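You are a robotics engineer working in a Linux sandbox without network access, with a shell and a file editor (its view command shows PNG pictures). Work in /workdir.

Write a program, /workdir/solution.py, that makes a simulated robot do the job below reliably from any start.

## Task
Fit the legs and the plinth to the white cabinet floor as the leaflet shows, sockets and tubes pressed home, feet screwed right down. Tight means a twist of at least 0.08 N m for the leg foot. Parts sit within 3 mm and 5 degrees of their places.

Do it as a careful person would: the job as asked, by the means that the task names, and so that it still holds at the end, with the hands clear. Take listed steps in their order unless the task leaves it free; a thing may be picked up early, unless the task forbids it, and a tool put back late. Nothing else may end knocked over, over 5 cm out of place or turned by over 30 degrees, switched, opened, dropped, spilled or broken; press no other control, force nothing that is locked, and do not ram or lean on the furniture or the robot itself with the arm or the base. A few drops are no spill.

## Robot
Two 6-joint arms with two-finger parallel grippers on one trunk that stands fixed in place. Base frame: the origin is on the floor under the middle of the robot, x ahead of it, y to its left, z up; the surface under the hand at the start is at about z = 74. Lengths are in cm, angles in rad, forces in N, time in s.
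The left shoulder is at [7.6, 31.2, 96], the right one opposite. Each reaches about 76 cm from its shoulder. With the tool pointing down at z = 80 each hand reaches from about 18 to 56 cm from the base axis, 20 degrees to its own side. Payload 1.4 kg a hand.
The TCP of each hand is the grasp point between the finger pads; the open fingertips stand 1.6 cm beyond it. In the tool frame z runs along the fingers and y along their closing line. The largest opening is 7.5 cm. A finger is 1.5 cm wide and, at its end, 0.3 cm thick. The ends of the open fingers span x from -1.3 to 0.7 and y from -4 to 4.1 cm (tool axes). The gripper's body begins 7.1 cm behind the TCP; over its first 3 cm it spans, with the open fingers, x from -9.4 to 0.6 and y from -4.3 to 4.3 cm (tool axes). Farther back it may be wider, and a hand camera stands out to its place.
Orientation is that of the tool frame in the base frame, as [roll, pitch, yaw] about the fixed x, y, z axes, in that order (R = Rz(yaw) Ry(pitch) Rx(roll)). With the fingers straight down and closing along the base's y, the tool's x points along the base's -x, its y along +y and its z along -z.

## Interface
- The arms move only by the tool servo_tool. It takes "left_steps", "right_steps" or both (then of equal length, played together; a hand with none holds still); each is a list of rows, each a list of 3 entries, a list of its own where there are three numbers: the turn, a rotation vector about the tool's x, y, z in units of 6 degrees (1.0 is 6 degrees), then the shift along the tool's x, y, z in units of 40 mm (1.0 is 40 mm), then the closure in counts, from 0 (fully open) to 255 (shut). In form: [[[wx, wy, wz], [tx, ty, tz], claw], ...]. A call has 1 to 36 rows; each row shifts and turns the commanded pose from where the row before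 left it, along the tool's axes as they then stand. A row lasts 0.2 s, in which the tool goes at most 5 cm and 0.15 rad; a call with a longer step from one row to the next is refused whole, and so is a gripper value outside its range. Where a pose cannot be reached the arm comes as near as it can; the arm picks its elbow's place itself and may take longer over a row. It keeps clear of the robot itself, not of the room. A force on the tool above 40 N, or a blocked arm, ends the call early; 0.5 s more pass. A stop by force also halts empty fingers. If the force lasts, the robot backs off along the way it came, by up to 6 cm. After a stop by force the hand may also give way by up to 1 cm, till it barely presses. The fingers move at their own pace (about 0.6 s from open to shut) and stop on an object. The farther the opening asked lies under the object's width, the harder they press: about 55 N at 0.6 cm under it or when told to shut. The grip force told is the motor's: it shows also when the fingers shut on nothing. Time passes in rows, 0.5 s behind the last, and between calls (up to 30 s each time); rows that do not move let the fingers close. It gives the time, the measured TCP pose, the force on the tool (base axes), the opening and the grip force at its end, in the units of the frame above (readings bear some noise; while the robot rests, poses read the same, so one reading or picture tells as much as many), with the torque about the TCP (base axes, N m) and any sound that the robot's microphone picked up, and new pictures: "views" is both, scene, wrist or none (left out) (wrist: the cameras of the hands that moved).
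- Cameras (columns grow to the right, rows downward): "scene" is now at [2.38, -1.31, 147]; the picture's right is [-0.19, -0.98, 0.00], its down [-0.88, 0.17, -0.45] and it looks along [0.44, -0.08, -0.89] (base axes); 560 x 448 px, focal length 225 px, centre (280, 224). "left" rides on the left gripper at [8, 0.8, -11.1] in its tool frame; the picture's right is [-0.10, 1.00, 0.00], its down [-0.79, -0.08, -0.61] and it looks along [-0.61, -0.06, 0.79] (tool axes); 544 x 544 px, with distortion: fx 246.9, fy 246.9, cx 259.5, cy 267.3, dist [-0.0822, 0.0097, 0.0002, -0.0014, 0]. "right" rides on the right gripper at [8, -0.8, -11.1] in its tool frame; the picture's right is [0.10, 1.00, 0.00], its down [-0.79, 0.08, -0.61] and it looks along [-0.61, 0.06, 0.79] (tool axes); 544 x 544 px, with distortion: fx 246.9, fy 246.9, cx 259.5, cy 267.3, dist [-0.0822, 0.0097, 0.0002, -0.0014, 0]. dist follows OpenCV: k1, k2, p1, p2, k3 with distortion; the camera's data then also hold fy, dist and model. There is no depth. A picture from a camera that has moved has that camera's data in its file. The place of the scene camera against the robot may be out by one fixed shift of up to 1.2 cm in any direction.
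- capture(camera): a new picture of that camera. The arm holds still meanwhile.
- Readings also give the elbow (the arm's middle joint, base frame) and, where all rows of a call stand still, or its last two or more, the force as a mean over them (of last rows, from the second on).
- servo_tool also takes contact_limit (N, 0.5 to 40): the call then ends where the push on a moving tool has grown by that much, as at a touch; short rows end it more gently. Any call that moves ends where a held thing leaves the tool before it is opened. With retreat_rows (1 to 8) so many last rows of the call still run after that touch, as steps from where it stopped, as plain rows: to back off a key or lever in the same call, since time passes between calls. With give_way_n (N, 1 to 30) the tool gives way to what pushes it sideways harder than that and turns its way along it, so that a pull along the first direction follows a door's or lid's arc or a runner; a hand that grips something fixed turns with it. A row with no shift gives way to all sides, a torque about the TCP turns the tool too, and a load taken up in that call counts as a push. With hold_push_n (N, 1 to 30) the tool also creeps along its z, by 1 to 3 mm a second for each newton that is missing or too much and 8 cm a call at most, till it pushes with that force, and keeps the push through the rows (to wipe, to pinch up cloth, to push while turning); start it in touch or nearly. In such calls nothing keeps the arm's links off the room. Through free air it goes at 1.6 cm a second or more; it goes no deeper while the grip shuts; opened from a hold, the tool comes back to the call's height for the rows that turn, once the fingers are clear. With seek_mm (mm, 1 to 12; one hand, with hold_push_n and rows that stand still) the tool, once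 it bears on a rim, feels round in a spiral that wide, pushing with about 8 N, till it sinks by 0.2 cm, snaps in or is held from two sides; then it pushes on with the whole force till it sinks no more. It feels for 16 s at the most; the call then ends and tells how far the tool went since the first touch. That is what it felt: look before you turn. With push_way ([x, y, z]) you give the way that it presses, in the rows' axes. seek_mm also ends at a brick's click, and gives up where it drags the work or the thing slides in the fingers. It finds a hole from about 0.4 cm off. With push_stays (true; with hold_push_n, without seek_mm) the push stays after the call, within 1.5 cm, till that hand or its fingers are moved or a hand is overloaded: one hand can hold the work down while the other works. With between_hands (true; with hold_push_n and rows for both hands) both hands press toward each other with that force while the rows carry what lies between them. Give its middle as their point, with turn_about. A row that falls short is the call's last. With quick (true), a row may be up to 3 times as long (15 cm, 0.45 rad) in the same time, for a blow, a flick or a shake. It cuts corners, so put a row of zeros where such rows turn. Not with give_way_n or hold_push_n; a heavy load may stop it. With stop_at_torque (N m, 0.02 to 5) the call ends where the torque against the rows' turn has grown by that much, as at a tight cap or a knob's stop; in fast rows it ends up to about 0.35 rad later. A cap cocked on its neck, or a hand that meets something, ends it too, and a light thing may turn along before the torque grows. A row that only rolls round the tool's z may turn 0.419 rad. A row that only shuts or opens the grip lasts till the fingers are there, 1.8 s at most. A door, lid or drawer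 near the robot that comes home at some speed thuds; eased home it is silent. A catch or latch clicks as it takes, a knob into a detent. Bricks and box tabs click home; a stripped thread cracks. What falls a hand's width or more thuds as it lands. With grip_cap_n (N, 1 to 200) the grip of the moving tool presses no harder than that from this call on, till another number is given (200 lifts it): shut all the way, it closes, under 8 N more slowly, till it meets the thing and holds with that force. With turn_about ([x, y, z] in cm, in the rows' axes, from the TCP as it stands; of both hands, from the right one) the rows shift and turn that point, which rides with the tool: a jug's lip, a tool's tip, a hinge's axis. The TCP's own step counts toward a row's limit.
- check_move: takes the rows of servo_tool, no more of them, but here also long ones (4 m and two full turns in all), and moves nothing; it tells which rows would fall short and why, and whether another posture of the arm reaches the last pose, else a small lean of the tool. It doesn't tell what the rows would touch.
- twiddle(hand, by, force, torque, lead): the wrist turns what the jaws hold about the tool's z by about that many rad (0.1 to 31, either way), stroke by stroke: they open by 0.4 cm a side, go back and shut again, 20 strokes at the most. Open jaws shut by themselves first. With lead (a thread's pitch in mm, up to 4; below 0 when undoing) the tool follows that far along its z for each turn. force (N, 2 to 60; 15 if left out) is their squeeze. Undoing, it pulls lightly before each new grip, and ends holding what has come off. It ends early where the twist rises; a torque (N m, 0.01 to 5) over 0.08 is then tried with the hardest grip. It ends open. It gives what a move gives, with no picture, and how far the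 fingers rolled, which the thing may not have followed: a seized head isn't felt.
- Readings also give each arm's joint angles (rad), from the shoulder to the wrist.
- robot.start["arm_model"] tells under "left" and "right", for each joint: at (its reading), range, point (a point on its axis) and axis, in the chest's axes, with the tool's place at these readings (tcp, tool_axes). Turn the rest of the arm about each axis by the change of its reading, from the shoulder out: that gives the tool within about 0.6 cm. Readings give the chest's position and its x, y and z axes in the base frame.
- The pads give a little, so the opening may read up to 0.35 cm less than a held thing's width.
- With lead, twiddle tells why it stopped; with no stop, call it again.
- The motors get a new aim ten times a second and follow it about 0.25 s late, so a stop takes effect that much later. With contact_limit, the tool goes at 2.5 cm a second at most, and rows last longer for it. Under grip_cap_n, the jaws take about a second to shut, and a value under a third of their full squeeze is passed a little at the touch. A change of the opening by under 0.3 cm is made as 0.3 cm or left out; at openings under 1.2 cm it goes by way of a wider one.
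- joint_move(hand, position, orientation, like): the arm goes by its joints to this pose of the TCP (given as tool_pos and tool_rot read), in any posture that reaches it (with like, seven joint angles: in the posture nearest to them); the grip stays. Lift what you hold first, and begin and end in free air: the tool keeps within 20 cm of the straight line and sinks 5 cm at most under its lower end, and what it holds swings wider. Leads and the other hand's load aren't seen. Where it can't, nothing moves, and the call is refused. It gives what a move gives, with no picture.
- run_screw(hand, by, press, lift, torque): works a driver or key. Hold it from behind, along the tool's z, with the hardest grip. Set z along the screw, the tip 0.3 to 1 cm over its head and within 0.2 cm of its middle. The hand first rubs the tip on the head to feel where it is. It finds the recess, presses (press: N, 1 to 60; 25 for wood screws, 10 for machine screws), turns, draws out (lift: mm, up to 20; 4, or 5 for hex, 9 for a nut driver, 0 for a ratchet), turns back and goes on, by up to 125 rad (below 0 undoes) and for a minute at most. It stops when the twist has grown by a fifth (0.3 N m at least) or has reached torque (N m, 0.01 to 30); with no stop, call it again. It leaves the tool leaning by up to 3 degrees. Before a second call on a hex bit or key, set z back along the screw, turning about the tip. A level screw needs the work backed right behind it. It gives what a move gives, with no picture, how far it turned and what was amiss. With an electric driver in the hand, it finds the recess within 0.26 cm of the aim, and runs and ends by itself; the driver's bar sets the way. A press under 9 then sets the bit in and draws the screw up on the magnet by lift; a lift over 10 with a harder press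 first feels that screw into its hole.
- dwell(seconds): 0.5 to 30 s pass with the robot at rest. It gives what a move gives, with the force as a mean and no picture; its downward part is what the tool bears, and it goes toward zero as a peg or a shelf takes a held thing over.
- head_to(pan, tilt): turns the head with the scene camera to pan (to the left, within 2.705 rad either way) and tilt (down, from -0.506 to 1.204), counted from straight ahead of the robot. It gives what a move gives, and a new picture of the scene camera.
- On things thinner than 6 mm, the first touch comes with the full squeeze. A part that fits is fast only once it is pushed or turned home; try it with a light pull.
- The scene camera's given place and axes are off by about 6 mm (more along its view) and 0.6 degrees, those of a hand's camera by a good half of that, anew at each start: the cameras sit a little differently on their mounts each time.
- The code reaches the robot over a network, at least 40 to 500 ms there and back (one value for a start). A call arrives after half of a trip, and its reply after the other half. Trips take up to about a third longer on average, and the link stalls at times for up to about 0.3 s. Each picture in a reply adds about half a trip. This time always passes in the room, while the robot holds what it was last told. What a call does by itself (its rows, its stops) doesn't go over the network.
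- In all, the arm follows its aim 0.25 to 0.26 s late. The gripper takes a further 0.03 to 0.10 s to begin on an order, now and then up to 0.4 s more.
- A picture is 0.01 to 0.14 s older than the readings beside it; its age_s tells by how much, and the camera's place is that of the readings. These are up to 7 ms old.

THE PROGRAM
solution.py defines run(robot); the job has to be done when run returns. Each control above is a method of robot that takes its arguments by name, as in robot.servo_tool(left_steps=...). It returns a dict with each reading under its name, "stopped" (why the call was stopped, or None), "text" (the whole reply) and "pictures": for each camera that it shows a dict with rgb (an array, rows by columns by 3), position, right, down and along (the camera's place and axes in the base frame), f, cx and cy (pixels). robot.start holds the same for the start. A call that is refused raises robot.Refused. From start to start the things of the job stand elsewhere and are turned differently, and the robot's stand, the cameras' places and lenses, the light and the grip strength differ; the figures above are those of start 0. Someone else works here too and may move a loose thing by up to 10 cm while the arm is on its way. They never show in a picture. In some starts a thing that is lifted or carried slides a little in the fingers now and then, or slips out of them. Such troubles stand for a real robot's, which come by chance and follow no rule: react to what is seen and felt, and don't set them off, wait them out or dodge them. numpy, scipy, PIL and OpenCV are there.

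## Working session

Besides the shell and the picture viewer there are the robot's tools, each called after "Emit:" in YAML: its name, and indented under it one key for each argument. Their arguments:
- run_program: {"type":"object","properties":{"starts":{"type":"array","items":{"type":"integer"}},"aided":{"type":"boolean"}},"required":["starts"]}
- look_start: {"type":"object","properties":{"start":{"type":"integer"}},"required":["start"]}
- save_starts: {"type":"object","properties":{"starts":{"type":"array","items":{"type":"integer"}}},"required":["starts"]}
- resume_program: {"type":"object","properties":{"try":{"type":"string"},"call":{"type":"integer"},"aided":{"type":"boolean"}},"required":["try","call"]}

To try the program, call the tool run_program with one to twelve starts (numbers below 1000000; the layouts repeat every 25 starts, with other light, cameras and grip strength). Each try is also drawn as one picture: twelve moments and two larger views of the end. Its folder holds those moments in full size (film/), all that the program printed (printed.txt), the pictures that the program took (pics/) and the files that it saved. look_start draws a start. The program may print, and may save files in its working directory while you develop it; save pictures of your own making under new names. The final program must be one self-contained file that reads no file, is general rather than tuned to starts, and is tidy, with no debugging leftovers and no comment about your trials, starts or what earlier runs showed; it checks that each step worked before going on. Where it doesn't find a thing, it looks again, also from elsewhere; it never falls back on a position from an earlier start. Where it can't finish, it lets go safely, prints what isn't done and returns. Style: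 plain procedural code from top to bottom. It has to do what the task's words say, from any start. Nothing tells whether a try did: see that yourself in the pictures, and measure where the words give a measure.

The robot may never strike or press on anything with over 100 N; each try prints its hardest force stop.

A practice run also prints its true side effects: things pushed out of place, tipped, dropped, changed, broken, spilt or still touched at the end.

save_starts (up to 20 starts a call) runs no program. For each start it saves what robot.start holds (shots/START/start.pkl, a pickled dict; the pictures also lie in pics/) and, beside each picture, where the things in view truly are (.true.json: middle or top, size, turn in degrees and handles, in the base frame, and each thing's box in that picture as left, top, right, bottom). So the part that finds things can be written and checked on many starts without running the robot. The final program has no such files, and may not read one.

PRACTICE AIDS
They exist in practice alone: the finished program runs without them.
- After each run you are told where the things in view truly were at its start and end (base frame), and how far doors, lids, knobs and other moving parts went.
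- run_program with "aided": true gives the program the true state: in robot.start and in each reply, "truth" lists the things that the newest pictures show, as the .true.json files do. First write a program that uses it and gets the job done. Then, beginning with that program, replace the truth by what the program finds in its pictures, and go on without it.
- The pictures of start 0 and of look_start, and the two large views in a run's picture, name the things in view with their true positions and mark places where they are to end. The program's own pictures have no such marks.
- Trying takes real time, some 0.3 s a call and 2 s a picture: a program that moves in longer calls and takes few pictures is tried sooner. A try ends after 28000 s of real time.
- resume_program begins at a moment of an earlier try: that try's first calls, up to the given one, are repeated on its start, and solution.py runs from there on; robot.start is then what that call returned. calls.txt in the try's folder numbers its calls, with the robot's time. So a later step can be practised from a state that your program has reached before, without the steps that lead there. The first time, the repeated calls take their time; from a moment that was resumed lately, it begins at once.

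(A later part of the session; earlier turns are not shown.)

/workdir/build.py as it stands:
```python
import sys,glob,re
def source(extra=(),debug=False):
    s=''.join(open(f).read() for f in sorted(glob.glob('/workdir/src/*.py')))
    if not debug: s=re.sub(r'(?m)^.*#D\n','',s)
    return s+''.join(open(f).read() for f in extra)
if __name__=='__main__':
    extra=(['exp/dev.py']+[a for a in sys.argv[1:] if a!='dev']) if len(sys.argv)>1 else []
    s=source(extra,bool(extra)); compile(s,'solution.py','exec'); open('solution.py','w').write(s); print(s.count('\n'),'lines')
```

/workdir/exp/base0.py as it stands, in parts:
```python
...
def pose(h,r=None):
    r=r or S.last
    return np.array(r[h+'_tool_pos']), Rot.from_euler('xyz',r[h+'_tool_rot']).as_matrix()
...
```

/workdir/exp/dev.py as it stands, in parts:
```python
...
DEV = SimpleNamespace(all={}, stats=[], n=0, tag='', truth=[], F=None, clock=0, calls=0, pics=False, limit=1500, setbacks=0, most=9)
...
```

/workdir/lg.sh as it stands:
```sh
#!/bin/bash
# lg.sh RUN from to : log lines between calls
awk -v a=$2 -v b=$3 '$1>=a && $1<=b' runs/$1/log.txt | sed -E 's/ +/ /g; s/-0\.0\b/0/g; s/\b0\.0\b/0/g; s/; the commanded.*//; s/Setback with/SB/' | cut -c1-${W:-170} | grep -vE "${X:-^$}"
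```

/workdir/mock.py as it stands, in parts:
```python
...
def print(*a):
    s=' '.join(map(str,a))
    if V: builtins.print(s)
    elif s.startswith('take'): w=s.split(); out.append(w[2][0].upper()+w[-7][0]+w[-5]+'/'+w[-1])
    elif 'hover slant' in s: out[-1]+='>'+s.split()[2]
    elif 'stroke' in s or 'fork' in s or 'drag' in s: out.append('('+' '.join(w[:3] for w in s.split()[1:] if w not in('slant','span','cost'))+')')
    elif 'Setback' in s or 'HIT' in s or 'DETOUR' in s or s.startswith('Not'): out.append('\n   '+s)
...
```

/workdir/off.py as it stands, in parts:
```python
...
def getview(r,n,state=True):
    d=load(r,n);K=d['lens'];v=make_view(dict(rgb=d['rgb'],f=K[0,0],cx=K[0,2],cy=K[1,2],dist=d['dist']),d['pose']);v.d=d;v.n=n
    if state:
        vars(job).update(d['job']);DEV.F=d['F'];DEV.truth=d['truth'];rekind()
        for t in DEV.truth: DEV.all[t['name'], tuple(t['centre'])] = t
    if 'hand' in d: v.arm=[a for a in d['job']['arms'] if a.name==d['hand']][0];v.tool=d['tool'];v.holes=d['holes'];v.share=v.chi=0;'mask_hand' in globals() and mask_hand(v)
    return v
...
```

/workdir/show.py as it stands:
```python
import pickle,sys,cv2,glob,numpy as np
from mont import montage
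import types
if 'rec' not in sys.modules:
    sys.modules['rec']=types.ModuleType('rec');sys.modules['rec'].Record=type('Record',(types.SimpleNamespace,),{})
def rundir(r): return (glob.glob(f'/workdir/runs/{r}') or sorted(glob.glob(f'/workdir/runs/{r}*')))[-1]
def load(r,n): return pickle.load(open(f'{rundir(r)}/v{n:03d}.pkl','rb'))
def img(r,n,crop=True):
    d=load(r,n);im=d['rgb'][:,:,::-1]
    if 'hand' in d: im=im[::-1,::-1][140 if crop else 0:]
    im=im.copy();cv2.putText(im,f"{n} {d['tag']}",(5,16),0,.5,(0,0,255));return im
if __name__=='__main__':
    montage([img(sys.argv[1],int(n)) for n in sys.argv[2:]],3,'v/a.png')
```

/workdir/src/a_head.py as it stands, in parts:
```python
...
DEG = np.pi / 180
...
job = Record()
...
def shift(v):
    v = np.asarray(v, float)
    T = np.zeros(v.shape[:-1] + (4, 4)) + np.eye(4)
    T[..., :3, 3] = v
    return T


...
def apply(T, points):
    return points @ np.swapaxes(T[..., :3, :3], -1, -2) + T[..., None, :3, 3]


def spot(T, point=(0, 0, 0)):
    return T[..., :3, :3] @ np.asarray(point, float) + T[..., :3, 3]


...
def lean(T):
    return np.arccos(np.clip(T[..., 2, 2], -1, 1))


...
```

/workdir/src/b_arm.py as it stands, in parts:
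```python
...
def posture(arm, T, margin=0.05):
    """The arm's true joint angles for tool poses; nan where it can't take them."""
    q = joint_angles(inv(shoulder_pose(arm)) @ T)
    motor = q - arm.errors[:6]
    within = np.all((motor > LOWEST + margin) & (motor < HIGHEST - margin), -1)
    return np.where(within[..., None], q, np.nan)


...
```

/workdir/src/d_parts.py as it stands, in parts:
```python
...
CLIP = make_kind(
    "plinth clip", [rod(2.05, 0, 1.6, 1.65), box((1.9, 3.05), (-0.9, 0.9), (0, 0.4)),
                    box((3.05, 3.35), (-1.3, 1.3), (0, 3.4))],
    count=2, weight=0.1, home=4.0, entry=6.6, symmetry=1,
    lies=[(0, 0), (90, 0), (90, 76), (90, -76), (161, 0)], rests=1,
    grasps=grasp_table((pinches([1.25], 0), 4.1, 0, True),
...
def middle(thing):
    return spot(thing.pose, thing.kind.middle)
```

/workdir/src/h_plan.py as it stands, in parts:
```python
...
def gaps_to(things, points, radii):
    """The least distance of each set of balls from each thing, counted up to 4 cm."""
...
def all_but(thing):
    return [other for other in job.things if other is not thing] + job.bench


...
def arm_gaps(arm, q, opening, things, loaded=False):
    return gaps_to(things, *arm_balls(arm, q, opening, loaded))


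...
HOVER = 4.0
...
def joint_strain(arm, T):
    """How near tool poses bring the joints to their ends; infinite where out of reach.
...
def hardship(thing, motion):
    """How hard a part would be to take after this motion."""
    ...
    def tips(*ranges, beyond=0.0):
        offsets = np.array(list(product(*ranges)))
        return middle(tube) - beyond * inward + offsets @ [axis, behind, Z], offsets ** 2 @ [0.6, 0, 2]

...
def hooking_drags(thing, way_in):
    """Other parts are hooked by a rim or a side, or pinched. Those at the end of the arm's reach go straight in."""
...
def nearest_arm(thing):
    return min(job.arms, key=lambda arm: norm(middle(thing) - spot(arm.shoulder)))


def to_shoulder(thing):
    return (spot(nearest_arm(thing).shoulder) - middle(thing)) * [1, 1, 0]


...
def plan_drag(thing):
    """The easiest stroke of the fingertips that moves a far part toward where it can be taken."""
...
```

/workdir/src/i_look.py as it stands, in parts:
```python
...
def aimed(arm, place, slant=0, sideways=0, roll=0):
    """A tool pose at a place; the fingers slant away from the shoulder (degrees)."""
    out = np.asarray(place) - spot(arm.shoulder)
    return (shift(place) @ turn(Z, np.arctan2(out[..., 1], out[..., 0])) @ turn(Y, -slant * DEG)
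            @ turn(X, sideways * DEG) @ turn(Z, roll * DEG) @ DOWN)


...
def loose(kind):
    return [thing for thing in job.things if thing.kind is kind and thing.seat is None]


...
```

```bash
cd /workdir && cat src/j_hand.py; cat exp/dev.py | head -120
```

```text
# ---------------------------------------------------------------- handling parts

def load_pose(arm):
    return tool_pose(arm) @ arm.grip


def holds(arm):
    return abs(arm.opening + 0.08 - arm.width) < min(0.4, arm.width / 2)


def take(plan):
    """Pick a part up as planned; False if a close look calls for a new plan.

    A far part is drawn nearer as it is lifted, so that it stays in reach if it falls.
    """
    arm, thing, before = plan.arm, plan.thing, plan.thing.pose
    print(f'take {thing.kind.name} {middle(thing).round()} {arm.name} slant {lean(plan.pick @ DOWN) / DEG:.0f} moves {plan.moves} cost {plan.cost:.0f}')  #D
    ready_fingers(arm, plan.opening)
    travel(arm, shift(HOVER * Z) @ plan.pick, picture=True)
    if not close_look(arm, thing):
        return False
    change = step_to(before, thing.pose)[3:]
    if thing.kind.symmetry > 4:
        change -= before[:3, 2] * (before[:3, 2] @ change)
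    pick = shift(middle(thing)) @ turn(change) @ shift(-spot(before, thing.kind.middle)) @ plan.pick
    if np.isinf(strain(arm, pick, HOVER)):
        return False
    land(arm, pick, height=HOVER)
    close_in(arm, pick)
    set_fingers(arm, 0, 4)
    print(f'  shut {arm.opening}', mmdeg(step_to(pick, tool_pose(arm))))  #D
    job.things.remove(thing)
    arm.width = plan.width
    arm.grip = arm.first_grip = nudged(np.eye(4), step_to(np.eye(4), inv(tool_pose(arm)) @ pick) * [1, 0, 1, 0, 1, 0]) @ plan.grip
    if not holds(arm):
        set_fingers(arm, plan.opening, 3)
        raise Setback(f"the fingers missed the {thing.kind.name}")
    arm.load = thing
    backward = -pick[:3, 2] * [1, 1, 0] * (norm(to_shoulder(thing)) > 62)
    follow(arm, upward_path(arm, HOVER, Z + backward), rest=0)
    return True


def let_go(arm, rise=HOVER):
    """Open the fingers and draw the hand up, ready for a picture."""
    thing = arm.load
    thing.pose, arm.load = load_pose(arm), None
    job.things.append(thing)
    set_fingers(arm, arm.width + 1.3, 3)
    follow(arm, upward_path(arm, rise), picture=True)


def hold_over(arm, place, rise):
    """Carry the load to this height over a place, and see how it sits in the fingers."""
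    travel(arm, shift(rise * Z) @ place @ inv(arm.grip), picture=True)
    if not holds(arm):
        raise Setback(f"the {arm.load.kind.name} slipped in the fingers")
    look_in_hand(arm)


def put_down(arm, place):
    thing = arm.load
    land(arm, place @ inv(arm.grip), 0.2)
    let_go(arm)
    thing.pose = place


def set_aside(arm):
    """Put the load down wherever that is easiest."""
    follow(arm, upward_path(arm, 2), rest=0)
    places = PLINTH_STANDS if arm.load.kind is PLINTH else way_stations(arm.load)
    poses, arm.width = places @ inv(arm.grip), arm.opening + 0.08
    place = places[with_crowding(strain(arm, poses, HOVER), arm, poses, arm.width + 1.3, all_but(arm.load)).argmin()]
    hold_over(arm, place, HOVER)
    put_down(arm, place)


def drag_nearer(plan):
    """Move a far part with the fingertips, and find it again."""
    arm, thing, before = plan.arm, plan.thing, middle(plan.thing)
    print(f'drag {thing.kind.name} {before.round()} by {(spot(plan.poses[-1]) - spot(plan.poses[0]))[:2].round()} turn {step_to(np.eye(4), plan.motion)[5] / DEG:.0f} slant {lean(plan.poses[0] @ DOWN) / DEG:.0f} opening {plan.opening} cost {plan.cost:.0f}')  #D
    ready_fingers(arm, max(plan.opening, 3))
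    travel(arm, shift(HOVER * Z) @ plan.poses[0], picture=True)
    if close_look(arm, thing):
        shifts = shift(middle(thing) - before + np.outer(np.arange(0, 1, 0.1), unit(spot(arm.shoulder) - before) * [1, 1, 0]))
        poses = shifts[np.isfinite(strain(arm, shifts @ plan.poses[0], HOVER)).argmax()] @ plan.poses
        arm.claw = closure(plan.opening)
        land(arm, poses[0], height=HOVER)
        if not plan.rolls:
            close_in(arm, poses[0])
        print('    landed', mmdeg(step_to(poses[0], tool_pose(arm))), arm.motor)  #D
        path = posture(arm, np.concatenate([nudged(a, np.outer([1 / 3, 2 / 3, 1], step_to(a, b)))
                                            for a, b in zip(poses, poses[1:])]), -0.1)
        job.squeeze = 10
        set_fingers(arm, 0, 4)
        print('    pinched', arm.opening)  #D
        follow(arm, path[~np.isnan(path[:, 0])], rest=1)
        job.squeeze = 200
        set_fingers(arm, plan.opening)
        thing.pose = plan.motion @ thing.pose
        follow(arm, upward_path(arm, HOVER), rest=0)
        print('    dragged', versus(thing.kind, thing.pose))  #D
        survey([], (before + 2 * middle(thing)) / 3, 11)


def bring(kind, goals, allowed=True):
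    """Bring one of the loose parts of a kind over one of the goals; gives the arm and that goal."""
    candidates = [thing for thing in loose(kind) if norm((middle(thing) - spot(goals[0]))[:2]) < 6] or loose(kind)
    for _ in range(16):
        plans = [plan_carry(thing, goals, kind.grasps.fitting & allowed) for thing in candidates]
        drags = [plan_drag(thing) for thing in candidates] if all(plan.cost > TOUCH_COST for plan in plans) else []
        plan = min(plans + drags, key=lambda plan: plan.cost, default=Record(cost=np.inf))
        if np.isinf(plan.cost):
            raise Setback(f"there is no {kind.name} that can be taken")
        candidates = [plan.thing]
        if plan in drags:
            drag_nearer(plan)
            candidates = loose(kind)
        elif take(plan):
            hold_over(plan.arm, plan.place, kind.entry + 2 if plan.moves == 1 else HOVER)
            if plan.moves == 1:
                print(f'  hover slant {lean(tool_pose(plan.arm) @ DOWN) / DEG:.0f} v{DEV.n - 1} q', plan.arm.motor)  #D
                return plan.arm, plan.place
            put_down(plan.arm, plan.place)
    raise Setback(f"the {kind.name} can't be brought to its place")


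def rake_nearer(arm):
    """Roll a tube that lies beyond the fingertips nearer, under another one that is held by its end."""
    end_on = (TUBE.grasps.poses[:, 2, 2] < -0.999) & (TUBE.grasps.poses[:, 2, 3] > 7)
    bring(TUBE, way_stations(loose(TUBE)[0]), np.outer([other is arm for other in job.arms], end_on))
    if not loose(TUBE):
        raise Setback("the far leg tube is not in sight")
    tube = loose(TUBE)[0]
    first, last = plan_rake(arm, tube)
    travel(arm, shift(HOVER * Z) @ first)
    land(arm, first, height=HOVER)
    print('    landed', mmdeg(step_to(first, tool_pose(arm))), arm.motor)  #D
    follow(arm, posture(arm, nudged(first, np.outer(eased(16), step_to(first, last))), -0.1), rest=1, press=1.5)
    print('    ended', mmdeg(step_to(last, tool_pose(arm))), arm.motor)  #D
    tube.pose = shift((spot(last) - spot(first)) * [0.5, 0.5, 0]) @ tube.pose
    follow(arm, upward_path(arm, HOVER), rest=0)
    set_aside(arm)
    survey([], middle(tube), 11)
    print('    raked', versus(TUBE, tube.pose))  #D


def secure_last_tube():
    """While there is still another tube to rake with, see that the fingertips can get at the last one."""
    while len(loose(TUBE)) == 2 and job.rakings < 4:
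        far = max(loose(TUBE), key=lambda tube: norm(to_shoulder(tube)))
        if norm(to_shoulder(far)) < 72 or plan_drag(far).cost < 35:
            return
        job.rakings += 1
        rake_nearer(nearest_arm(far))


def push(arm, forces, point, pose=None, picture=False):
    """Press down at a point of the tool, with one force a row, on the way to a pose."""
    q = arm.q if pose is None else posture(arm, pose, -0.05)
    q = np.where(np.isnan(q), arm.q, q)
    commands = []
    for force in forces:
        arm.effort = effort_for(arm, q, force, point)
        commands.append(motor_command(arm, q, np.clip((q - arm.q) / 0.005, -1, 1), arm.effort))
    picture = picture or DEV.pics  #D
    send(arm, commands, picture)


def best_aim(misses, stretch):
    """The shift from its reckoned place at which a hole most likely is, after these misses."""
    grid = plane_grid(*[np.linspace(-0.5, 0.5, 41)] * 2, 0).reshape(-1, 3)
    chance = (1 + (norm(grid, axis=1) / 0.13) ** 2) ** -2.5
    for miss in misses:
        chance *= 1 - 0.85 * np.exp(-(norm((grid - np.linalg.solve(stretch, miss))[:, :2], axis=1) / 0.09) ** 2)
    return stretch @ grid[chance.argmax()]



# ======== dev harness
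import pickle, time, os, sys, types
sys.modules['rec'] = types.ModuleType('rec'); sys.modules['rec'].Record = Record; Record.__module__ = 'rec'
np.set_printoptions(precision=2, suppress=True, linewidth=200)
DEV = SimpleNamespace(all={}, stats=[], n=0, tag='', truth=[], F=None, clock=0, calls=0, pics=False, limit=1500, setbacks=0, most=9)
class Spy:
    def __init__(s, r):
        s.r = r; s.start = r.start; s.Refused = r.Refused; s.note(r.start)
    def note(s, out):
        if 'clock' in out: DEV.clock = out['clock']
        if out.get('truth') is not None:
            DEV.truth = out['truth']
            for t in DEV.truth: DEV.all[t['name'], tuple(t['centre'])] = t
            for t in DEV.truth:
                if DEV.F is None and t['name'] == 'plinth board': DEV.F = np.array([t['centre'][0] + .5, t['centre'][1] + 41.6, 74])
    def __getattr__(s, k):
        f = getattr(s.r, k)
        def g(**kw):
            DEV.calls += 1
            if DEV.calls > DEV.limit or DEV.setbacks > DEV.most: raise RuntimeError('dev limit')
            out = f(**kw); s.note(out)
            for key in out:
                if 'sound' in key or 'heard' in key: out[key] in ('snap',None) or print(f'      {key}: {out[key]}')
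            return out
        return g
def truth(name):
    return [(np.array(t['centre']) - DEV.F, t['yaw'], t['tilt']) for t in DEV.truth if name in t['name']]
def near_truth(name, p):
    L = truth(name)
    return min(L, key=lambda t: norm(t[0] - p)) if L else None
class Light(pickle.Pickler):
    def reducer_override(s, o):
        if isinstance(o, Record) and hasattr(o, 'edges') and o.name != 'table': return Record, (), dict(name=o.name)
        return NotImplemented
def dump(view):
    d = dict(rgb=view.rgb.astype(np.uint8), pose=view.pose, lens=view.lens, dist=view.dist, tag=DEV.tag, truth=DEV.truth, F=DEV.F, call=DEV.calls)
    if view.arm: d.update(hand=view.arm.name, tool=view.tool, opening=view.arm.opening, holes=view.holes)
    d['job'] = {k: v for k, v in vars(job).items() if k != 'robot'}
    keep = [a.reply for a in job.arms]
    for a in job.arms: a.reply = {k: v for k, v in a.reply.items() if k != 'pictures'}
    for a in job.arms:
        if hasattr(a, 'sample_view'): a.sample_view.free = a.sample_view.free.astype(np.uint8)
    Light(open(f'v{DEV.n:03d}.pkl', 'wb')).dump(d); view.n = DEV.n; DEV.n += 1
    for a, r in zip(job.arms, keep): a.reply = r
_hand_view = hand_view
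def hand_view(arm):
    v = _hand_view(arm); dump(v); return v
import builtins
_log = []
def print(*a):
    DEV.setbacks += str(a[0]).startswith('Setback') if a else 0
    if not _log: _log.append(open('log.txt', 'w'))
    builtins.print(f'{DEV.calls:4d} {DEV.clock:4.0f}', *a, file=_log[0], flush=True)
def restore(robot, run, n):
    import glob
    d = pickle.load(open(sorted(glob.glob(f'/workdir/runs/{run}*'))[-1] + f'/v{n:03d}.pkl', 'rb'))
    DEV.F = d['F']; DEV.calls = d['call']; DEV.n = n + 1
    vars(job).update(d['job']); job.robot = Spy(robot)
    return rekind()
def rekind():
    kinds = {k.name: k for k in globals().values() if isinstance(k, SimpleNamespace) and hasattr(k, 'edges') and hasattr(k, 'name')}
    for t in job.things + job.bench + [a.load for a in job.arms if a.load]: t.kind = kinds.get(t.kind.name, t.kind)
    return job.arms
KINDS = {k.name: k for k in (SOCKET, TUBE, CLIP, FOOT, PLINTH)}
def true_thing(t, F):
    k = KINDS[t['name']]; c = np.array(t['centre']) - F; yaw = t['yaw']; tilt = t['tilt']
    if k is TUBE and tilt > 45: yaw += 180
    if k is CLIP: yaw += 90
    if k is PLINTH: yaw += 90
    return make_thing(k, shift(c) @ turn(Z, yaw * DEG) @ turn(Y, (tilt if tilt > 8 else 0) * DEG) @ shift(-k.middle))
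def true_bench(F):
    return [make_thing(k, np.eye(4)) for k in (make_kind('table',[box((-22,48),(-65,65),(-3,0))],gap=4), FLOOR, STOPS)] + [make_thing(TRUNK, shift(-F)),make_thing(BLOCK,shift([-8,-28.5,0])),make_thing(RACK,shift([-.5,-41.15,0])@turn(Z,-90*DEG))]
def true_goals(kind, leg):
    if kind is PLINTH: return shift([8.6, 0, kind.home])[None]
    return shift(LEGS[leg] + kind.home * Z) @ turn(Z, np.arange(kind.symmetry) * 2 * np.pi / kind.symmetry)
def mmdeg(d): return '[%s | %s]' % (' '.join('%.1f' % x for x in d[:3] * 10), ' '.join('%.1f' % x for x in d[3:] / DEG))
def versus(kind, P):
    c = spot(P, kind.middle); t = near_truth(kind.name, c) if DEV.F is not None else None
    return '' if t is None else '<%s y%.0f t%.0f/%.0f>' % (' '.join('%.1f' % x for x in (c - t[0]) * 10), t[1], t[2], lean(P) / DEG)
def guess_note(found, peak, best, others, strict):
    c = spot(best.pose, best.kind.middle)
    if not DEV.all: return
    t = min(DEV.all.values(), key=lambda t: norm(t['centre'] - DEV.F - c)); d = c - t['centre'] + DEV.F
    good = t['name'] == best.kind.name and norm(d) < 1 and (abs(lean(best.pose) / DEG - t['tilt']) < 20 or best.kind is TUBE)
    DEV.stats.append((good, best.kind.name, best.merit, best.edges, best.area, others[0].merit))
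    if good != found and (found or not strict): print('   guess BAD', found, c.round(), t['name'], t['tilt'], d.round(1), 'pk%.2f' % peak, ' | '.join('%s%.0f %.0f/%.0f e%.0f' % (g.kind.name.split()[1], lean(g.pose) / DEG, g.merit, g.area, g.edges) for g in [best] + others[:2]))
def true_mouth(P):
    c = spot(P, TUBE.middle); L = [t for t in DEV.all.values() if t['name'] == 'leg tube']
    if not L: return 0
    t = min(L, key=lambda t: norm(t['centre'] - DEV.F - c))
    return np.sign(true_thing(t, DEV.F).pose[:3, 2] @ P[:3, 2])
def mouth_note(view, pose):
    u, f, d = view.uneven; del view.uneven
    open('mouth.txt', 'a').write('%d %.3f %.2f %.0f %d %.0f %.0f\n' % (true_mouth(pose) * np.sign(f), u, abs(f), d, getattr(view, 'n', -1), *spot(pose, TUBE.middle)[:2]))
def survey_note():
    print('SURVEY v%d' % (DEV.n - 1), [len(loose(k)) for k in SMALL_PARTS + [PLINTH]], 'mouth', np.array([t.mouth * (true_mouth(t.pose) or 1) for t in loose(TUBE)]), [(b.kind.name[:3], *spot(b.pose)[:2].round().tolist()) for b in job.bench[4:]], job.bench[0].kind.low[:2])
_tr = []
def trace(arm, rows):
    if not _tr: _tr.append(open('trace.pk', 'wb'))
    r = arm.reply
    pickle.dump(dict(call=DEV.calls, t=DEV.clock, hand=arm.name, commands=np.array([q for _, _, q in rows]), claw=arm.claw, motor=arm.motor, q=arm.q, effort=arm.effort, lag=arm.lag, tool=tool_pose(arm), opening=arm.opening, text=r['text'], force=r[arm.name + '_force'], moment=r[arm.name + '_moment'], grip=r[arm.name + '_grip_force'], truth=r.get('truth'), by=[f.name for f in __import__('traceback').extract_stack()[-7:-2]]), _tr[0]); _tr[0].flush()
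def plinth_note(plinth, pose):
    print('    bear', spot(pose), mmdeg(step_to(pose, plinth.pose)), [a.opening for a in job.arms], [a.reply[a.name + '_force'][1] for a in job.arms])
def route_note(arm, goal, detour, best, opening):
    if len(detour) > 2:
        th = job.things + job.bench; s = ''
        if best[1] is not None:
            g = arm_gaps(arm, best[1], opening, th, bool(arm.load)); p = spot(tool_pose(arm, best[1]))
            w = np.minimum(*(g[:, [e]] + 0.2 * norm(p - p[e], axis=1) for e in (0, -1))); d = g - np.minimum(w - .2, 2); i, j = np.unravel_index(d.argmin(), d.shape)
            s = '%s gap %.1f at %d/%d' % (th[i].kind.name, g[i, j], j, len(p))
        print('  DETOUR', arm.name, '%.1f' % best[0], s, spot(tool_pose(arm)).round(), spot(tool_pose(arm, goal)).round(), arm.q.round(1), goal.round(1))
def stop_note(reply, count):
    print('    STOP', count, ' '.join(l for l in reply['text'].split('\n') if 'stopped' in l or 'reach' in l).replace('; the commanded pose is now the measured one', '').replace('approached as far as the arm can', '')[:130])
_run = run
def run(robot):
    try: _run(robot)
    except Exception: print(__import__('traceback').format_exc()[-1500:])
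```

```bash
cd /workdir && W=170 ./lg.sh 042_start257 640 760 | tail -40; cat > /tmp/a.py <<'E'
exec(open('/workdir/off.py').read())
v=getview('042_start257',150)
DEV.pics=True
for t in job.things: print(t.kind.name, middle(t).round(1), t.seat, round(lean(t.pose)/DEG))
print([(b.kind.name, spot(b.pose).round()) for b in job.bench])
for t in loose(CLIP):
    print(norm(to_shoulder(t)), hardship(t,np.eye(4)))
    arm, inward = nearest_arm(t), to_shoulder(t)
    edges, others = apply(t.pose, t.kind.edges[::3, :3]) + 0.5 * Z, all_but(t)
    now=hardship(t,np.eye(4))
    for drag in hooking_drags(t,inward):
        g=gaps_to(others, apply(drag.motions[1:], edges), 0)
        print(drag.opening,(spot(drag.motions[-1])).round(1), 30+hardship(t,drag.motions[-2])-now, g.min().round(2), others[g.min(1).argmin()].kind.name, len(drag.tips))
    print(plan_drag(t).cost)
E
cd /workdir && python3 /tmp/a.py
```

```text
 642 1688 in hand v144 cal 0 0.82 8 0.81 0.81 0.80 ('[0.3 -1.0 -1.3 | 0 0.1 0.1]', '<0.9 -0.6 -0.3 y127 t1/0>')
 642 1688 hover slant 55 v144 q [-0.85 0.66 0.1 0.12 0.67 -0.52]
 645 1694 land [0. 0.] [0.1 0.2] [0.6 -0.1 -14.3 | 0 0.1 0.2] 
 646 1695 10N [1.9 0.1 3.2 | 0.1 -0.1 0] 14.7 3.11
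 647 1696 16N [1.0 0.6 2.4 | 0.6 -0.1 -0.2] snap 19.9 3.11
 650 1702 SET leg tube 3 fast True v145 0.78 [0.1 0.2 0.2 | 0.2 0.4 0] <0 0 0 y126 t0/0>
 650 1702 take plinth clip [ 1. -55. 2.] right slant 45 moves 2 cost 23
 653 1714 close v146 0.61 cover 0.65 cal 0 0.00 0 [0 0.4 0 | 0 0 0.6] <1.9 -1.6 0 y0 t0/0>
 656 1720 shut 0.18 [-0.3 -0.2 1.3 | 0.3 0 0.2]
 659 1730 in hand v147 cal 0 0.76 3 0.71 0.32 0.71 ('[-0.6 -0.7 0.4 | 0.2 0 -0.9]', '<1.7 -0.5 -0.8 y0 t1/1>')
 663 1739 take plinth clip [-8. 0. 4.] right slant 30 moves 1 cost 10
 665 1745 close v148 0.66 cover 0.65 cal 0 0.70 7 [0.2 0.5 0 | 0 0 1.1] <0.1 -0.5 0 y1 t0/0>
 668 1752 shut 4.0 [2.2 -0.1 1.9 | 0.2 -0.2 -0.1]
 671 1761 in hand v149 cal 0 0.87 2 0.60 0.61 0.61 ('[0.5 -0.8 0.5 | 0.2 0.5 3.5]', '<0.1 -0.6 -0.2 y-88 t0/0>')
 671 1761 hover slant 30 v149 q [ 0.15 0.89 -0.64 0.92 -0.32 0.58]
 674 1767 land [0. 0.] [0. 0.5] [-0.5 0.2 -16.2 | -0.2 0.5 -0.2] 
 676 1771 7N [0.7 -1.2 2.2 | 0.1 0.1 -0.1] 5.4 4.0
 679 1777 SET plinth clip 0 fast True v150 0.80 [-0.5 -0.1 -0.6 | 0.5 0 -1.8] <1.5 0 0 y-91 t0/0>
 679 1777 SB plinth clip 2: there is no plinth clip that can be taken
 681 1782 SB plinth clip 2: there is no plinth clip that can be taken
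 683 1787 SB plinth clip 2: there is no plinth clip that can be taken
 706 1865 SURVEY v159 [0, 0, 1, 4, 1] mouth [] [('blo', -8.0, -28.0), ('lea', 21.0, -10.0), ('rac', 0, -41.0)] [-21.44 -64.51]
 706 1865 SB plinth clip 2: there is no plinth clip that can be taken
 708 1874 SB plinth clip 2: there is no plinth clip that can be taken
 710 1878 SB plinth clip 2: there is no plinth clip that can be taken
 733 1944 SURVEY v168 [0, 0, 1, 4, 1] mouth [] [('blo', -8.0, -28.0), ('lea', 21.0, -10.0), ('rac', 0, -41.0)] [-21.44 -64.51]
 733 1944 SB plinth clip 2: there is no plinth clip that can be taken
 735 1953 SB plinth clip 2: there is no plinth clip that can be taken
 737 1957 SB plinth clip 2: there is no plinth clip that can be taken
 738 1957 Traceback (most recent call last):
plinth board [ -0.  -41.7   4.9] None 0
leg foot [-16.2 -19.2   1.7] None 0
leg foot [  6.4 -28.6   1.7] None 0
leg foot [-18.4 -33.6   1.7] None 0
leg foot [-18.   -3.2   1.7] None 0
plinth clip [ 19.8 -35.6   1.7] None 0
leg socket [  5.2 -10.5   2.5] 0 0
leg socket [ 5.2 10.5  2.5] 1 0
leg socket [ -8.5 -10.5   2.5] 2 0
leg socket [-8.5 10.5  2.5] 3 0
leg tube [  5.2 -10.5   6.4] 0 0
leg tube [ 5.2 10.5  6.4] 1 0
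leg tube [ -8.5 -10.5   6.4] 2 0
leg tube [-8.5 10.5  6.4] 3 0
plinth clip [  5.8 -10.5   5.6] None 1
[('table', array([0., 0., 0.])), ('cabinet floor', array([0., 0., 0.])), ("floor's stops", array([0., 0., 0.])), ("robot's trunk", array([-55.,  14., -74.])), ('block', array([ -8., -28.,   0.])), ('leaflet', array([ 21., -10.,   0.])), ('rack', array([ -0., -41.,   0.]))]
72.13686919435995 47.33740470141001
0.0 [-7.6  6.5  0. ] -5.047508646859335 0.5 table 46
0.0 [-9.6  2.7  0. ] -9.21044632337609 0.5 table 39
0.0 [-9.9 -1.6  0. ] -6.011878299024048 0.35 plinth board 42
0.0 [-5.3  4.6  0. ] -4.096974577148849 0.5 table 46
0.0 [-6.7  1.9  0. ] -2.2873371990942104 0.5 table 39
0.0 [-6.9 -1.1  0. ] 10.935902609835395 0.5 table 42
0.0 [-3.   2.6  0. ] 17.788096557523033 0.5 table 46
0.0 [-3.9  1.1  0. ] 16.63412719818082 0.5 table 39
0.0 [-3.9 -0.6  0. ] 17.71069197376204 0.5 table 42
7.2 [-7.7  2.2  0. ] -6.6135630623849835 0.5 table 18
7.2 [-3.9  1.1  0. ] 16.63412719818082 0.5 table 18
    0.0 False [-7.6  6.5] -5 inf 0 20 0
    0.0 False [-9.6  2.7] -9 inf 0 20 0
    0.0 False [-9.9 -1.6] -6 inf 0 20 0
    0.0 False [-5.3  4.6] -4 inf 0 20 0
    0.0 False [-6.7  1.9] -2 inf 0 20 0
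    0.0 False [-6.9 -1.1] 11 229 9 50 45
    0.0 False [-3.   2.6] 18 181 11 55 45
    0.0 False [-3.9  1.1] 17 inf 0 20 0
    0.0 False [-3.9 -0.6] 18 174 9 50 45
    7.2 False [-7.7  2.2] -7 inf 0 20 0
    7.2 False [-3.9  1.1] 17 inf 0 20 0
inf
55.68765487145544 1.6893498
0.0 [ 0.7 10.   0. ] 29.276947 -1.58 leg tube 36
0.0 [-3.5  9.4  0. ] 29.049648 -1.55 leg tube 56
0.0 [-7.2  7.   0. ] 29.028187 -1.49 leg tube 51
0.0 [-9.4  3.3  0. ] 28.898605 -1.44 leg tube 47
0.0 [-9.9 -1.   0. ] 28.891445 -1.49 leg tube 42
0.0 [-8.6 -5.1  0. ] 28.913914 -1.5 leg tube 45
0.0 [-5.6 -8.3  0. ] 28.951784 -1.47 leg tube 45
0.0 [-1.6 -9.9  0. ] 29.047663 -1.52 leg tube 40
0.0 [ 2.7 -9.6  0. ] 29.279945 -1.56 leg tube 44
0.0 [0.5 7.  0. ] 30.27013 -1.26 leg tube 36
0.0 [-2.5  6.5  0. ] 29.4656 -1.27 leg tube 56
0.0 [-5.   4.9  0. ] 29.295732 -1.23 leg tube 51
0.0 [-6.6  2.3  0. ] 28.951784 -1.46 leg tube 47
0.0 [-7.  -0.7  0. ] 28.952635 -1.22 leg tube 42
0.0 [-6.  -3.6  0. ] 29.137253 -1.3 leg tube 45
0.0 [-3.9 -5.8  0. ] 29.44921 -1.25 leg tube 45
0.0 [-1.1 -6.9  0. ] 29.820858 -1.22 leg tube 40
0.0 [ 1.9 -6.7  0. ] 31.566532 -1.3 leg tube 44
0.0 [0.3 4.  0. ] 48.31065 -1.42 leg tube 36
0.0 [-1.4  3.7  0. ] 31.486317 -1.57 leg tube 56
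0.0 [-2.9  2.8  0. ] 29.462492 -1.5 leg tube 51
0.0 [-3.8  1.3  0. ] 29.071568 -1.46 leg tube 47
0.0 [-4.  -0.4  0. ] 29.28778 -1.52 leg tube 42
0.0 [-3.4 -2.   0. ] 29.44921 -1.54 leg tube 45
0.0 [-2.3 -3.3  0. ] 30.028328 -1.53 leg tube 45
0.0 [-0.6 -3.9  0. ] 33.17453 -1.4 leg tube 40
0.0 [ 1.1 -3.9  0. ] 48.31065 -1.43 leg tube 44
7.2 [-8.  -0.8  0. ] 28.899286 -1.37 leg tube 18
7.2 [-4.  -0.4  0. ] 29.28778 -1.52 leg tube 18
inf
```

```bash
cd /workdir && cat > /tmp/a.py <<'E'
exec(open('/workdir/off.py').read())
v=getview('042_start257',159)
job.things=[t for t in job.things]
t=max(loose(CLIP),key=lambda t:norm(to_shoulder(t)))
print(t.pose.round(2))
for b in job.things+job.bench: print(b.kind.name, spot(b.pose).round(1), b.kind.low, b.kind.high, b.kind.berth)
arm, inward = nearest_arm(t), to_shoulder(t)
print(arm.name, spot(arm.shoulder), arm.errors, len(arm.shunned))
others=all_but(t)
slant, roll = (a.ravel() for a in np.meshgrid(np.arange(20, 76, 5), [0, -25, 25, -45, 45, -75, 75, -100, 100]))
for drag in hooking_drags(t,inward):
    moves = (apply(drag.motions, drag.tips) - drag.tips) * (1 + drag.rolls)
    hands = aimed(arm, drag.tips[:, None], slant, 0, roll) @ shift(-1.6 * Z)
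    poses = (shift(moves)[:, :, None] @ hands).reshape(len(moves), -1, 4, 4)
    js=[(joint_strain(arm, poses[k]) + joint_strain(arm, shift(HOVER * Z) @ poses[k])) for k in (0,3,6)]
    ok=np.isfinite(js[0]+js[1]+js[2])
    print(drag.opening,spot(drag.motions[-1]).round(1),'reach',np.isfinite(js[0]).sum(),ok.sum(),'of',len(ok))
    if ok.any():
        th=others+[t]
        G=[np.minimum(*(arm_gaps(arm, posture(arm, shift(l * Z) @ poses[k][ok], -0.1), drag.opening, th) for l in (0,HOVER))) for k in (0,3,6)]
        G[1][-1]=4;G[2][-1]=4
        g=np.min(G,0)
        for i in np.argsort(-g.min(0))[:3]:
            j=np.nonzero(ok)[0][i]
            print('     ',slant[j%len(slant)],roll[j%len(slant)],(drag.tips[j//len(slant)]-middle(t)).round(1),round(js[0][j],1),[(th[n].kind.name,[round(x[n,i],1) for x in G]) for n in np.argsort(g[:,i])[:3]])
E
python3 /tmp/a.py; grep -n "def aimed" -A14 src/*.py; grep -n "STRETCHED" src/a_head.py src/b_arm.py
```

```text
[[  0.37   0.93   0.    19.56]
 [ -0.93   0.37   0.   -35.  ]
 [  0.     0.     1.     0.  ]
 [  0.     0.     0.     1.  ]]
plinth board [ -0.  -41.3   0. ] [ -0.7 -15.    0. ] [ 1.6 15.   9.8] 1.3
leg foot [-16.2 -19.2   0. ] [-2.3 -2.3  0. ] [2.3 2.3 3.4] 1.3
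leg foot [  6.4 -28.6   0. ] [-2.3 -2.3  0. ] [2.3 2.3 3.4] 1.3
leg foot [-18.4 -33.6   0. ] [-2.3 -2.3  0. ] [2.3 2.3 3.4] 1.3
leg foot [-18.   -3.2   0. ] [-2.3 -2.3  0. ] [2.3 2.3 3.4] 1.3
plinth clip [ 19.6 -35.    0. ] [-2.05 -2.05  0.  ] [3.35 2.05 3.4 ] 1.3
leg socket [  5.2 -10.5   1. ] [-2.9 -2.9  0. ] [2.9  2.9  3.05] 1.3
leg socket [ 5.2 10.5  1. ] [-2.9 -2.9  0. ] [2.9  2.9  3.05] 1.3
leg socket [ -8.5 -10.5   1. ] [-2.9 -2.9  0. ] [2.9  2.9  3.05] 1.3
leg socket [-8.5 10.5  1. ] [-2.9 -2.9  0. ] [2.9  2.9  3.05] 1.3
leg tube [  5.2 -10.5   2.2] [-1.6 -1.6  0. ] [1.6 1.6 8.4] 1.3
leg tube [ 5.2 10.5  2.2] [-1.6 -1.6  0. ] [1.6 1.6 8.4] 1.3
leg tube [ -8.5 -10.5   2.2] [-1.6 -1.6  0. ] [1.6 1.6 8.4] 1.3
leg tube [-8.5 10.5  2.2] [-1.6 -1.6  0. ] [1.6 1.6 8.4] 1.3
plinth clip [  5.2 -10.5   4. ] [-2.05 -2.05  0.  ] [3.35 2.05 3.4 ] 1.3
table [0. 0. 0.] [-21.44 -64.51  -3.  ] [47.8  62.82  0.  ] 1.3
cabinet floor [0. 0. 0.] [-13. -15.   0.] [13.  15.   1.8] 1.3
floor's stops [0. 0. 0.] [-15. -17.   0.] [15.  17.   1.2] 1.3
robot's trunk [-54.6  14.2 -73.9] [-20.  -41.   87.5] [15. 41. 89.] 3.0
block [ -7.8 -28.2   0. ] [-7. -7.  0.] [7. 7. 3.] 1.3
leaflet [ 20.5 -10.2   0. ] [  0.  -21.5   0. ] [19.  21.5 28.5] 1.3
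rack [ -0.  -41.3   0. ] [-1.9  -6.75  0.  ] [3.5  6.75 2.5 ] 1.3
right [-49.64 -16.07  22.  ] [ 0.   -0.    0.   -0.04 -0.01  0.03  0.32 -0.01 -0.12  0.   -0.02  0.01  0.22 -0.08 -0.31 -0.01  0.    0.    0.    0.    0.    0.01  0.01 -0.    0.    0.    0.    0.    0.    0.  ] 3
0.0 [-7.6  6.5  0. ] reach 1583 1583 of 4968
      50 45 [-1.1  1.  -0.5] 5.5 [('block', [np.float64(1.8), np.float64(-0.8), np.float64(-0.8)]), ('leg foot', [np.float64(1.8), np.float64(0.4), np.float64(-0.5)]), ('plinth clip', [np.float64(-0.3), np.float64(4.0), np.float64(4.0)])]
      50 45 [-0.8  0.7 -0.5] 10.4 [('block', [np.float64(2.2), np.float64(-0.8), np.float64(-0.8)]), ('leg foot', [np.float64(2.1), np.float64(0.4), np.float64(-0.5)]), ('plinth clip', [np.float64(-0.1), np.float64(4.0), np.float64(4.0)])]
      45 100 [-0.1  1.4 -0.5] 5.2 [('plinth board', [np.float64(-0.8), np.float64(2.0), np.float64(4.0)]), ('leg foot', [np.float64(1.2), np.float64(-0.3), np.float64(0.0)]), ('plinth clip', [np.float64(-0.1), np.float64(4.0), np.float64(4.0)])]
0.0 [-9.6  2.7  0. ] reach 1277 1277 of 4212
      50 45 [-1.   0.3 -0.5] 8.9 [('block', [np.float64(2.1), np.float64(-0.8), np.float64(-0.8)]), ('leg foot', [np.float64(2.1), np.float64(0.4), np.float64(-0.4)]), ('plinth clip', [np.float64(-0.3), np.float64(4.0), np.float64(4.0)])]
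      50 45 [-0.7  1.2 -0.5] 9.0 [('block', [np.float64(2.1), np.float64(-0.8), np.float64(-0.8)]), ('leg foot', [np.float64(2.1), np.float64(0.4), np.float64(-0.6)]), ('plinth clip', [np.float64(-0.2), np.float64(4.0), np.float64(4.0)])]
      45 100 [-0.7  1.2 -0.5] 2.8 [('leg foot', [np.float64(0.8), np.float64(-0.6), np.float64(-1.0)]), ('plinth board', [np.float64(-0.9), np.float64(0.1), np.float64(1.3)]), ('plinth clip', [np.float64(-0.2), np.float64(4.0), np.float64(4.0)])]
0.0 [-9.9 -1.6  0. ] reach 1537 1537 of 4536
      50 45 [-0.7  0.9 -1.1] 11.0 [('plinth board', [np.float64(1.2), np.float64(0.4), np.float64(-0.4)]), ('rack', [np.float64(0.8), np.float64(2.4), np.float64(-0.3)]), ('block', [np.float64(2.0), np.float64(-0.3), np.float64(0.3)])]
      50 45 [-0.7  0.9 -0.5] 11.0 [('plinth board', [np.float64(1.2), np.float64(0.4), np.float64(-0.4)]), ('plinth clip', [np.float64(-0.0), np.float64(4.0), np.float64(4.0)]), ('block', [np.float64(2.2), np.float64(0.1), np.float64(0.6)])]
      50 45 [-1.1  0.8 -0.5] 5.7 [('plinth board', [np.float64(1.2), np.float64(0.4), np.float64(-0.4)]), ('plinth clip', [np.float64(-0.4), np.float64(4.0), np.float64(4.0)]), ('block', [np.float64(1.8), np.float64(0.1), np.float64(0.6)])]
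0.0 [-5.3  4.6  0. ] reach 1583 1583 of 4968
      50 45 [-0.8  0.7 -0.5] 10.4 [('block', [np.float64(2.2), np.float64(-0.2), np.float64(-0.8)]), ('plinth clip', [np.float64(-0.1), np.float64(4.0), np.float64(4.0)]), ('leg foot', [np.float64(2.1), np.float64(0.5), np.float64(0.4)])]
      50 45 [-1.1  1.  -0.5] 5.5 [('block', [np.float64(1.8), np.float64(-0.5), np.float64(-0.8)]), ('plinth clip', [np.float64(-0.3), np.float64(4.0), np.float64(4.0)]), ('leg foot', [np.float64(1.8), np.float64(0.4), np.float64(0.3)])]
      45 100 [-0.1  1.4 -0.5] 5.2 [('plinth board', [np.float64(-0.8), np.float64(1.0), np.float64(3.2)]), ('leg foot', [np.float64(1.2), np.float64(-0.3), np.float64(-0.1)]), ('plinth clip', [np.float64(-0.1), np.float64(4.0), np.float64(4.0)])]
0.0 [-6.7  1.9  0. ] reach 1277 1277 of 4212
      50 45 [-1.   0.3 -0.5] 8.9 [('block', [np.float64(2.1), np.float64(-0.6), np.float64(-0.8)]), ('plinth clip', [np.float64(-0.3), np.float64(4.0), np.float64(4.0)]), ('leg foot', [np.float64(2.1), np.float64(0.4), np.float64(0.4)])]
      50 45 [-0.7  1.2 -0.5] 9.0 [('block', [np.float64(2.1), np.float64(-0.6), np.float64(-0.8)]), ('plinth clip', [np.float64(-0.2), np.float64(4.0), np.float64(4.0)]), ('leg foot', [np.float64(2.1), np.float64(0.4), np.float64(0.2)])]
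      45 100 [-0.7  1.2 -0.5] 2.8 [('plinth board', [np.float64(-0.9), np.float64(-0.2), np.float64(0.6)]), ('leg foot', [np.float64(0.8), np.float64(-0.6), np.float64(-0.4)]), ('plinth clip', [np.float64(-0.2), np.float64(4.0), np.float64(4.0)])]
0.0 [-6.9 -1.1  0. ] reach 1537 1537 of 4536
      50 45 [-0.7  0.9 -0.5] 11.0 [('plinth clip', [np.float64(-0.0), np.float64(4.0), np.float64(4.0)]), ('block', [np.float64(2.2), np.float64(0.0), np.float64(0.3)]), ('plinth board', [np.float64(1.2), np.float64(0.6), np.float64(0.1)])]
      50 45 [-0.7  0.9 -1.1] 11.0 [('block', [np.float64(2.0), np.float64(-0.3), np.float64(-0.1)]), ('plinth clip', [np.float64(-0.2), np.float64(4.0), np.float64(4.0)]), ('leg foot', [np.float64(1.8), np.float64(-0.2), np.float64(-0.2)])]
      50 45 [-1.1  0.8 -0.5] 5.7 [('plinth clip', [np.float64(-0.4), np.float64(4.0), np.float64(4.0)]), ('block', [np.float64(1.8), np.float64(-0.0), np.float64(0.3)]), ('plinth board', [np.float64(1.2), np.float64(0.6), np.float64(0.0)])]
0.0 [-3.   2.6  0. ] reach 1583 1583 of 4968
      55 45 [ 0.7  0.8 -0.5] 7.4 [('block', [np.float64(2.9), np.float64(1.3), np.float64(-0.2)]), ('rack', [np.float64(0.0), np.float64(1.4), np.float64(3.2)]), ('plinth clip', [np.float64(0.2), np.float64(4.0), np.float64(4.0)])]
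      55 45 [ 0.7  0.8 -1.1] 7.7 [('rack', [np.float64(-0.4), np.float64(1.2), np.float64(3.0)]), ('block', [np.float64(2.9), np.float64(1.2), np.float64(-0.2)]), ('leg foot', [np.float64(2.5), np.float64(0.9), np.float64(-0.2)])]
      50 45 [-0.8  0.7 -0.5] 10.4 [('block', [np.float64(2.2), np.float64(0.6), np.float64(-0.5)]), ('plinth clip', [np.float64(-0.1), np.float64(4.0), np.float64(4.0)]), ('leg foot', [np.float64(2.1), np.float64(0.9), np.float64(0.4)])]
0.0 [-3.9  1.1  0. ] reach 1277 1277 of 4212
      50 45 [-1.   0.3 -0.5] 8.9 [('block', [np.float64(2.1), np.float64(0.3), np.float64(-0.7)]), ('plinth clip', [np.float64(-0.3), np.float64(4.0), np.float64(4.0)]), ('leg foot', [np.float64(2.1), np.float64(0.7), np.float64(0.4)])]
      50 45 [-0.7  1.2 -0.5] 9.0 [('block', [np.float64(2.1), np.float64(0.4), np.float64(-0.8)]), ('plinth clip', [np.float64(-0.2), np.float64(4.0), np.float64(4.0)]), ('leg foot', [np.float64(2.1), np.float64(0.7), np.float64(0.4)])]
      60 75 [ 2.9  1.2 -0.5] 7.4 [('plinth board', [np.float64(-0.9), np.float64(-0.3), np.float64(0.2)]), ('leg foot', [np.float64(3.4), np.float64(1.5), np.float64(-0.5)]), ('plinth clip', [np.float64(-0.1), np.float64(4.0), np.float64(4.0)])]
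0.0 [-3.9 -0.6  0. ] reach 1537 1537 of 4536
      50 45 [-0.7  0.9 -0.5] 11.0 [('plinth clip', [np.float64(-0.0), np.float64(4.0), np.float64(4.0)]), ('block', [np.float64(2.2), np.float64(0.7), np.float64(-0.0)]), ('leg foot', [np.float64(2.2), np.float64(0.9), np.float64(0.4)])]
      55 45 [ 0.   0.  -0.5] 4.3 [('rack', [np.float64(-0.2), np.float64(0.9), np.float64(2.6)]), ('leg foot', [np.float64(2.3), np.float64(0.8), np.float64(-0.1)]), ('plinth board', [np.float64(0.5), np.float64(0.2), np.float64(-0.1)])]
      55 45 [-0.5 -0.1 -0.5] 2.5 [('leg foot', [np.float64(1.9), np.float64(0.5), np.float64(-0.2)]), ('plinth board', [np.float64(0.5), np.float64(0.2), np.float64(-0.1)]), ('plinth clip', [np.float64(-0.0), np.float64(4.0), np.float64(4.0)])]
7.2 [-7.7  2.2  0. ] reach 927 927 of 1944
      50 45 [-1.5  0.4  0.3] 4.1 [('leg foot', [np.float64(2.2), np.float64(-0.4), np.float64(-1.0)]), ('table', [np.float64(-0.3), np.float64(-0.3), np.float64(-0.3)]), ('block', [np.float64(1.9), np.float64(0.0), np.float64(-0.0)])]
      50 45 [-1.2  0.3  0.3] 6.8 [('leg foot', [np.float64(2.4), np.float64(-0.2), np.float64(-1.0)]), ('table', [np.float64(-0.3), np.float64(-0.3), np.float64(-0.3)]), ('block', [np.float64(2.3), np.float64(0.0), np.float64(-0.0)])]
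      50 25 [-1.5  0.4  0.3] 8.2 [('block', [np.float64(0.9), np.float64(-1.1), np.float64(-1.1)]), ('leg foot', [np.float64(1.6), np.float64(1.0), np.float64(-0.7)]), ('table', [np.float64(0.4), np.float64(0.4), np.float64(0.4)])]
7.2 [-3.9  1.1  0. ] reach 927 927 of 1944
      50 45 [-1.2  0.3  0.3] 6.8 [('table', [np.float64(-0.3), np.float64(-0.3), np.float64(-0.3)]), ('leg foot', [np.float64(2.4), np.float64(0.8), np.float64(-0.2)]), ('block', [np.float64(2.3), np.float64(0.8), np.float64(0.0)])]
      50 45 [-1.5  0.4  0.3] 4.1 [('leg foot', [np.float64(2.2), np.float64(0.5), np.float64(-0.4)]), ('table', [np.float64(-0.3), np.float64(-0.3), np.float64(-0.3)]), ('block', [np.float64(1.9), np.float64(0.5), np.float64(0.0)])]
      55 45 [ 0.4 -0.1  0.3] 7.0 [('block', [np.float64(3.0), np.float64(1.1), np.float64(-0.6)]), ('table', [np.float64(-0.5), np.float64(-0.5), np.float64(-0.5)]), ('leg foot', [np.float64(3.0), np.float64(1.4), np.float64(0.0)])]
src/i_look.py:3:def aimed(arm, place, slant=0, sideways=0, roll=0):
src/i_look.py-4-    """A tool pose at a place; the fingers slant away from the shoulder (degrees)."""
src/i_look.py-5-    out = np.asarray(place) - spot(arm.shoulder)
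src/i_look.py-6-    return (shift(place) @ turn(Z, np.arctan2(out[..., 1], out[..., 0])) @ turn(Y, -slant * DEG)
src/i_look.py-7-            @ turn(X, sideways * DEG) @ turn(Z, roll * DEG) @ DOWN)
src/i_look.py-8-
src/i_look.py-9-
src/i_look.py-10-def mask_arms(view):
src/i_look.py-11-    """Mark the pixels that the arms cover, but for the one that bears the camera."""
src/i_look.py-12-    for arm in job.arms:
src/i_look.py-13-        if arm is not view.arm:
src/i_look.py-14-            points, radii = arm_balls(arm, arm.q[None], arm.opening, bool(arm.load))
src/i_look.py-15-            depths = apply(inv(view.pose), points[0])[:, 2]
src/i_look.py-16-            for pixel, radius, depth in zip(project(view, points[0]), radii, depths):
src/i_look.py-17-                if depth > 5:
src/b_arm.py:15:STRETCHED = -0.85                                              # the elbow, beyond which the arm is clumsy
```

```bash
cd /workdir && ls runs/042_start257/*.png runs/042_start257/film | head -20; grep -n "drag" runs/036_start*/log.txt | head -20
```

```text
runs/042_start257/film.png

runs/042_start257/film:
00_0s.png
01_36s.png
02_96s.png
03_183s.png
04_291s.png
05_453s.png
06_703s.png
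07_872s.png
08_1082s.png
09_1337s.png
10_1654s.png
11_1957s.png
1: 202  542 drag leg tube [20. 24.  2.] by [-2.  2.] turn 0 slant 65 opening 0.0 cost 33
6: 211  567     dragged <-1.2 1.5 -0.1 y129 t90/90>
9: 226  625 drag leg tube [20. 25.  2.] by [-3.  3.] turn 0 slant 65 opening 0.0 cost 32
13: 236  658     dragged <1.8 -2.2 -0.1 y128 t90/90>
17: 255  723 drag leg tube [19. 27.  2.] by [-4.  4.] turn -43 slant 60 opening 0.0 cost 23
21: 263  743     dragged <-3.7 10.6 -0.2 y118 t90/90>
24: 275  785 drag leg tube [18. 27.  2.] by [-7.  2.] turn 0 slant 50 opening 4.3 cost 17
28: 284  811     dragged <8.4 -5.6 -0.1 y119 t90/90>
78: 413 1163 drag leg tube [22. 33.  2.] by [-3. -1.] turn 0 slant 65 opening 0.0 cost 33
83: 422 1188     dragged <1.2 1.6 -0.1 y20 t90/90>
87: 437 1227 drag leg tube [21. 32.  2.] by [-6. -2.] turn 48 slant 60 opening 0.0 cost 27
91: 445 1251     dragged <-10.4 -9.1 -0.1 y25 t90/90>
94: 459 1289 drag leg tube [21. 32.  2.] by [-6. -2.] turn 44 slant 60 opening 0.0 cost 27
99: 475 1336 drag leg tube [21. 32.  2.] by [-6. -2.] turn 44 slant 60 opening 0.0 cost 28
104: 484 1361     dragged <-10.1 -10.7 -0.2 y26 t90/90>
106: 494 1386 drag leg tube [21. 31.  2.] by [-6. -2.] turn 44 slant 60 opening 0.0 cost 28
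111: 503 1412     dragged <-11.3 -11.7 -0.3 y28 t90/90>
114: 515 1445 drag leg tube [21. 31.  2.] by [-5. -2.] turn 41 slant 60 opening 0.0 cost 29
118: 523 1465     dragged <-3.6 -7.3 -0.2 y33 t90/90>
121: 540 1526 drag leg tube [20. 31.  2.] by [-7.  1.] turn 0 slant 55 opening 4.3 cost 23
```

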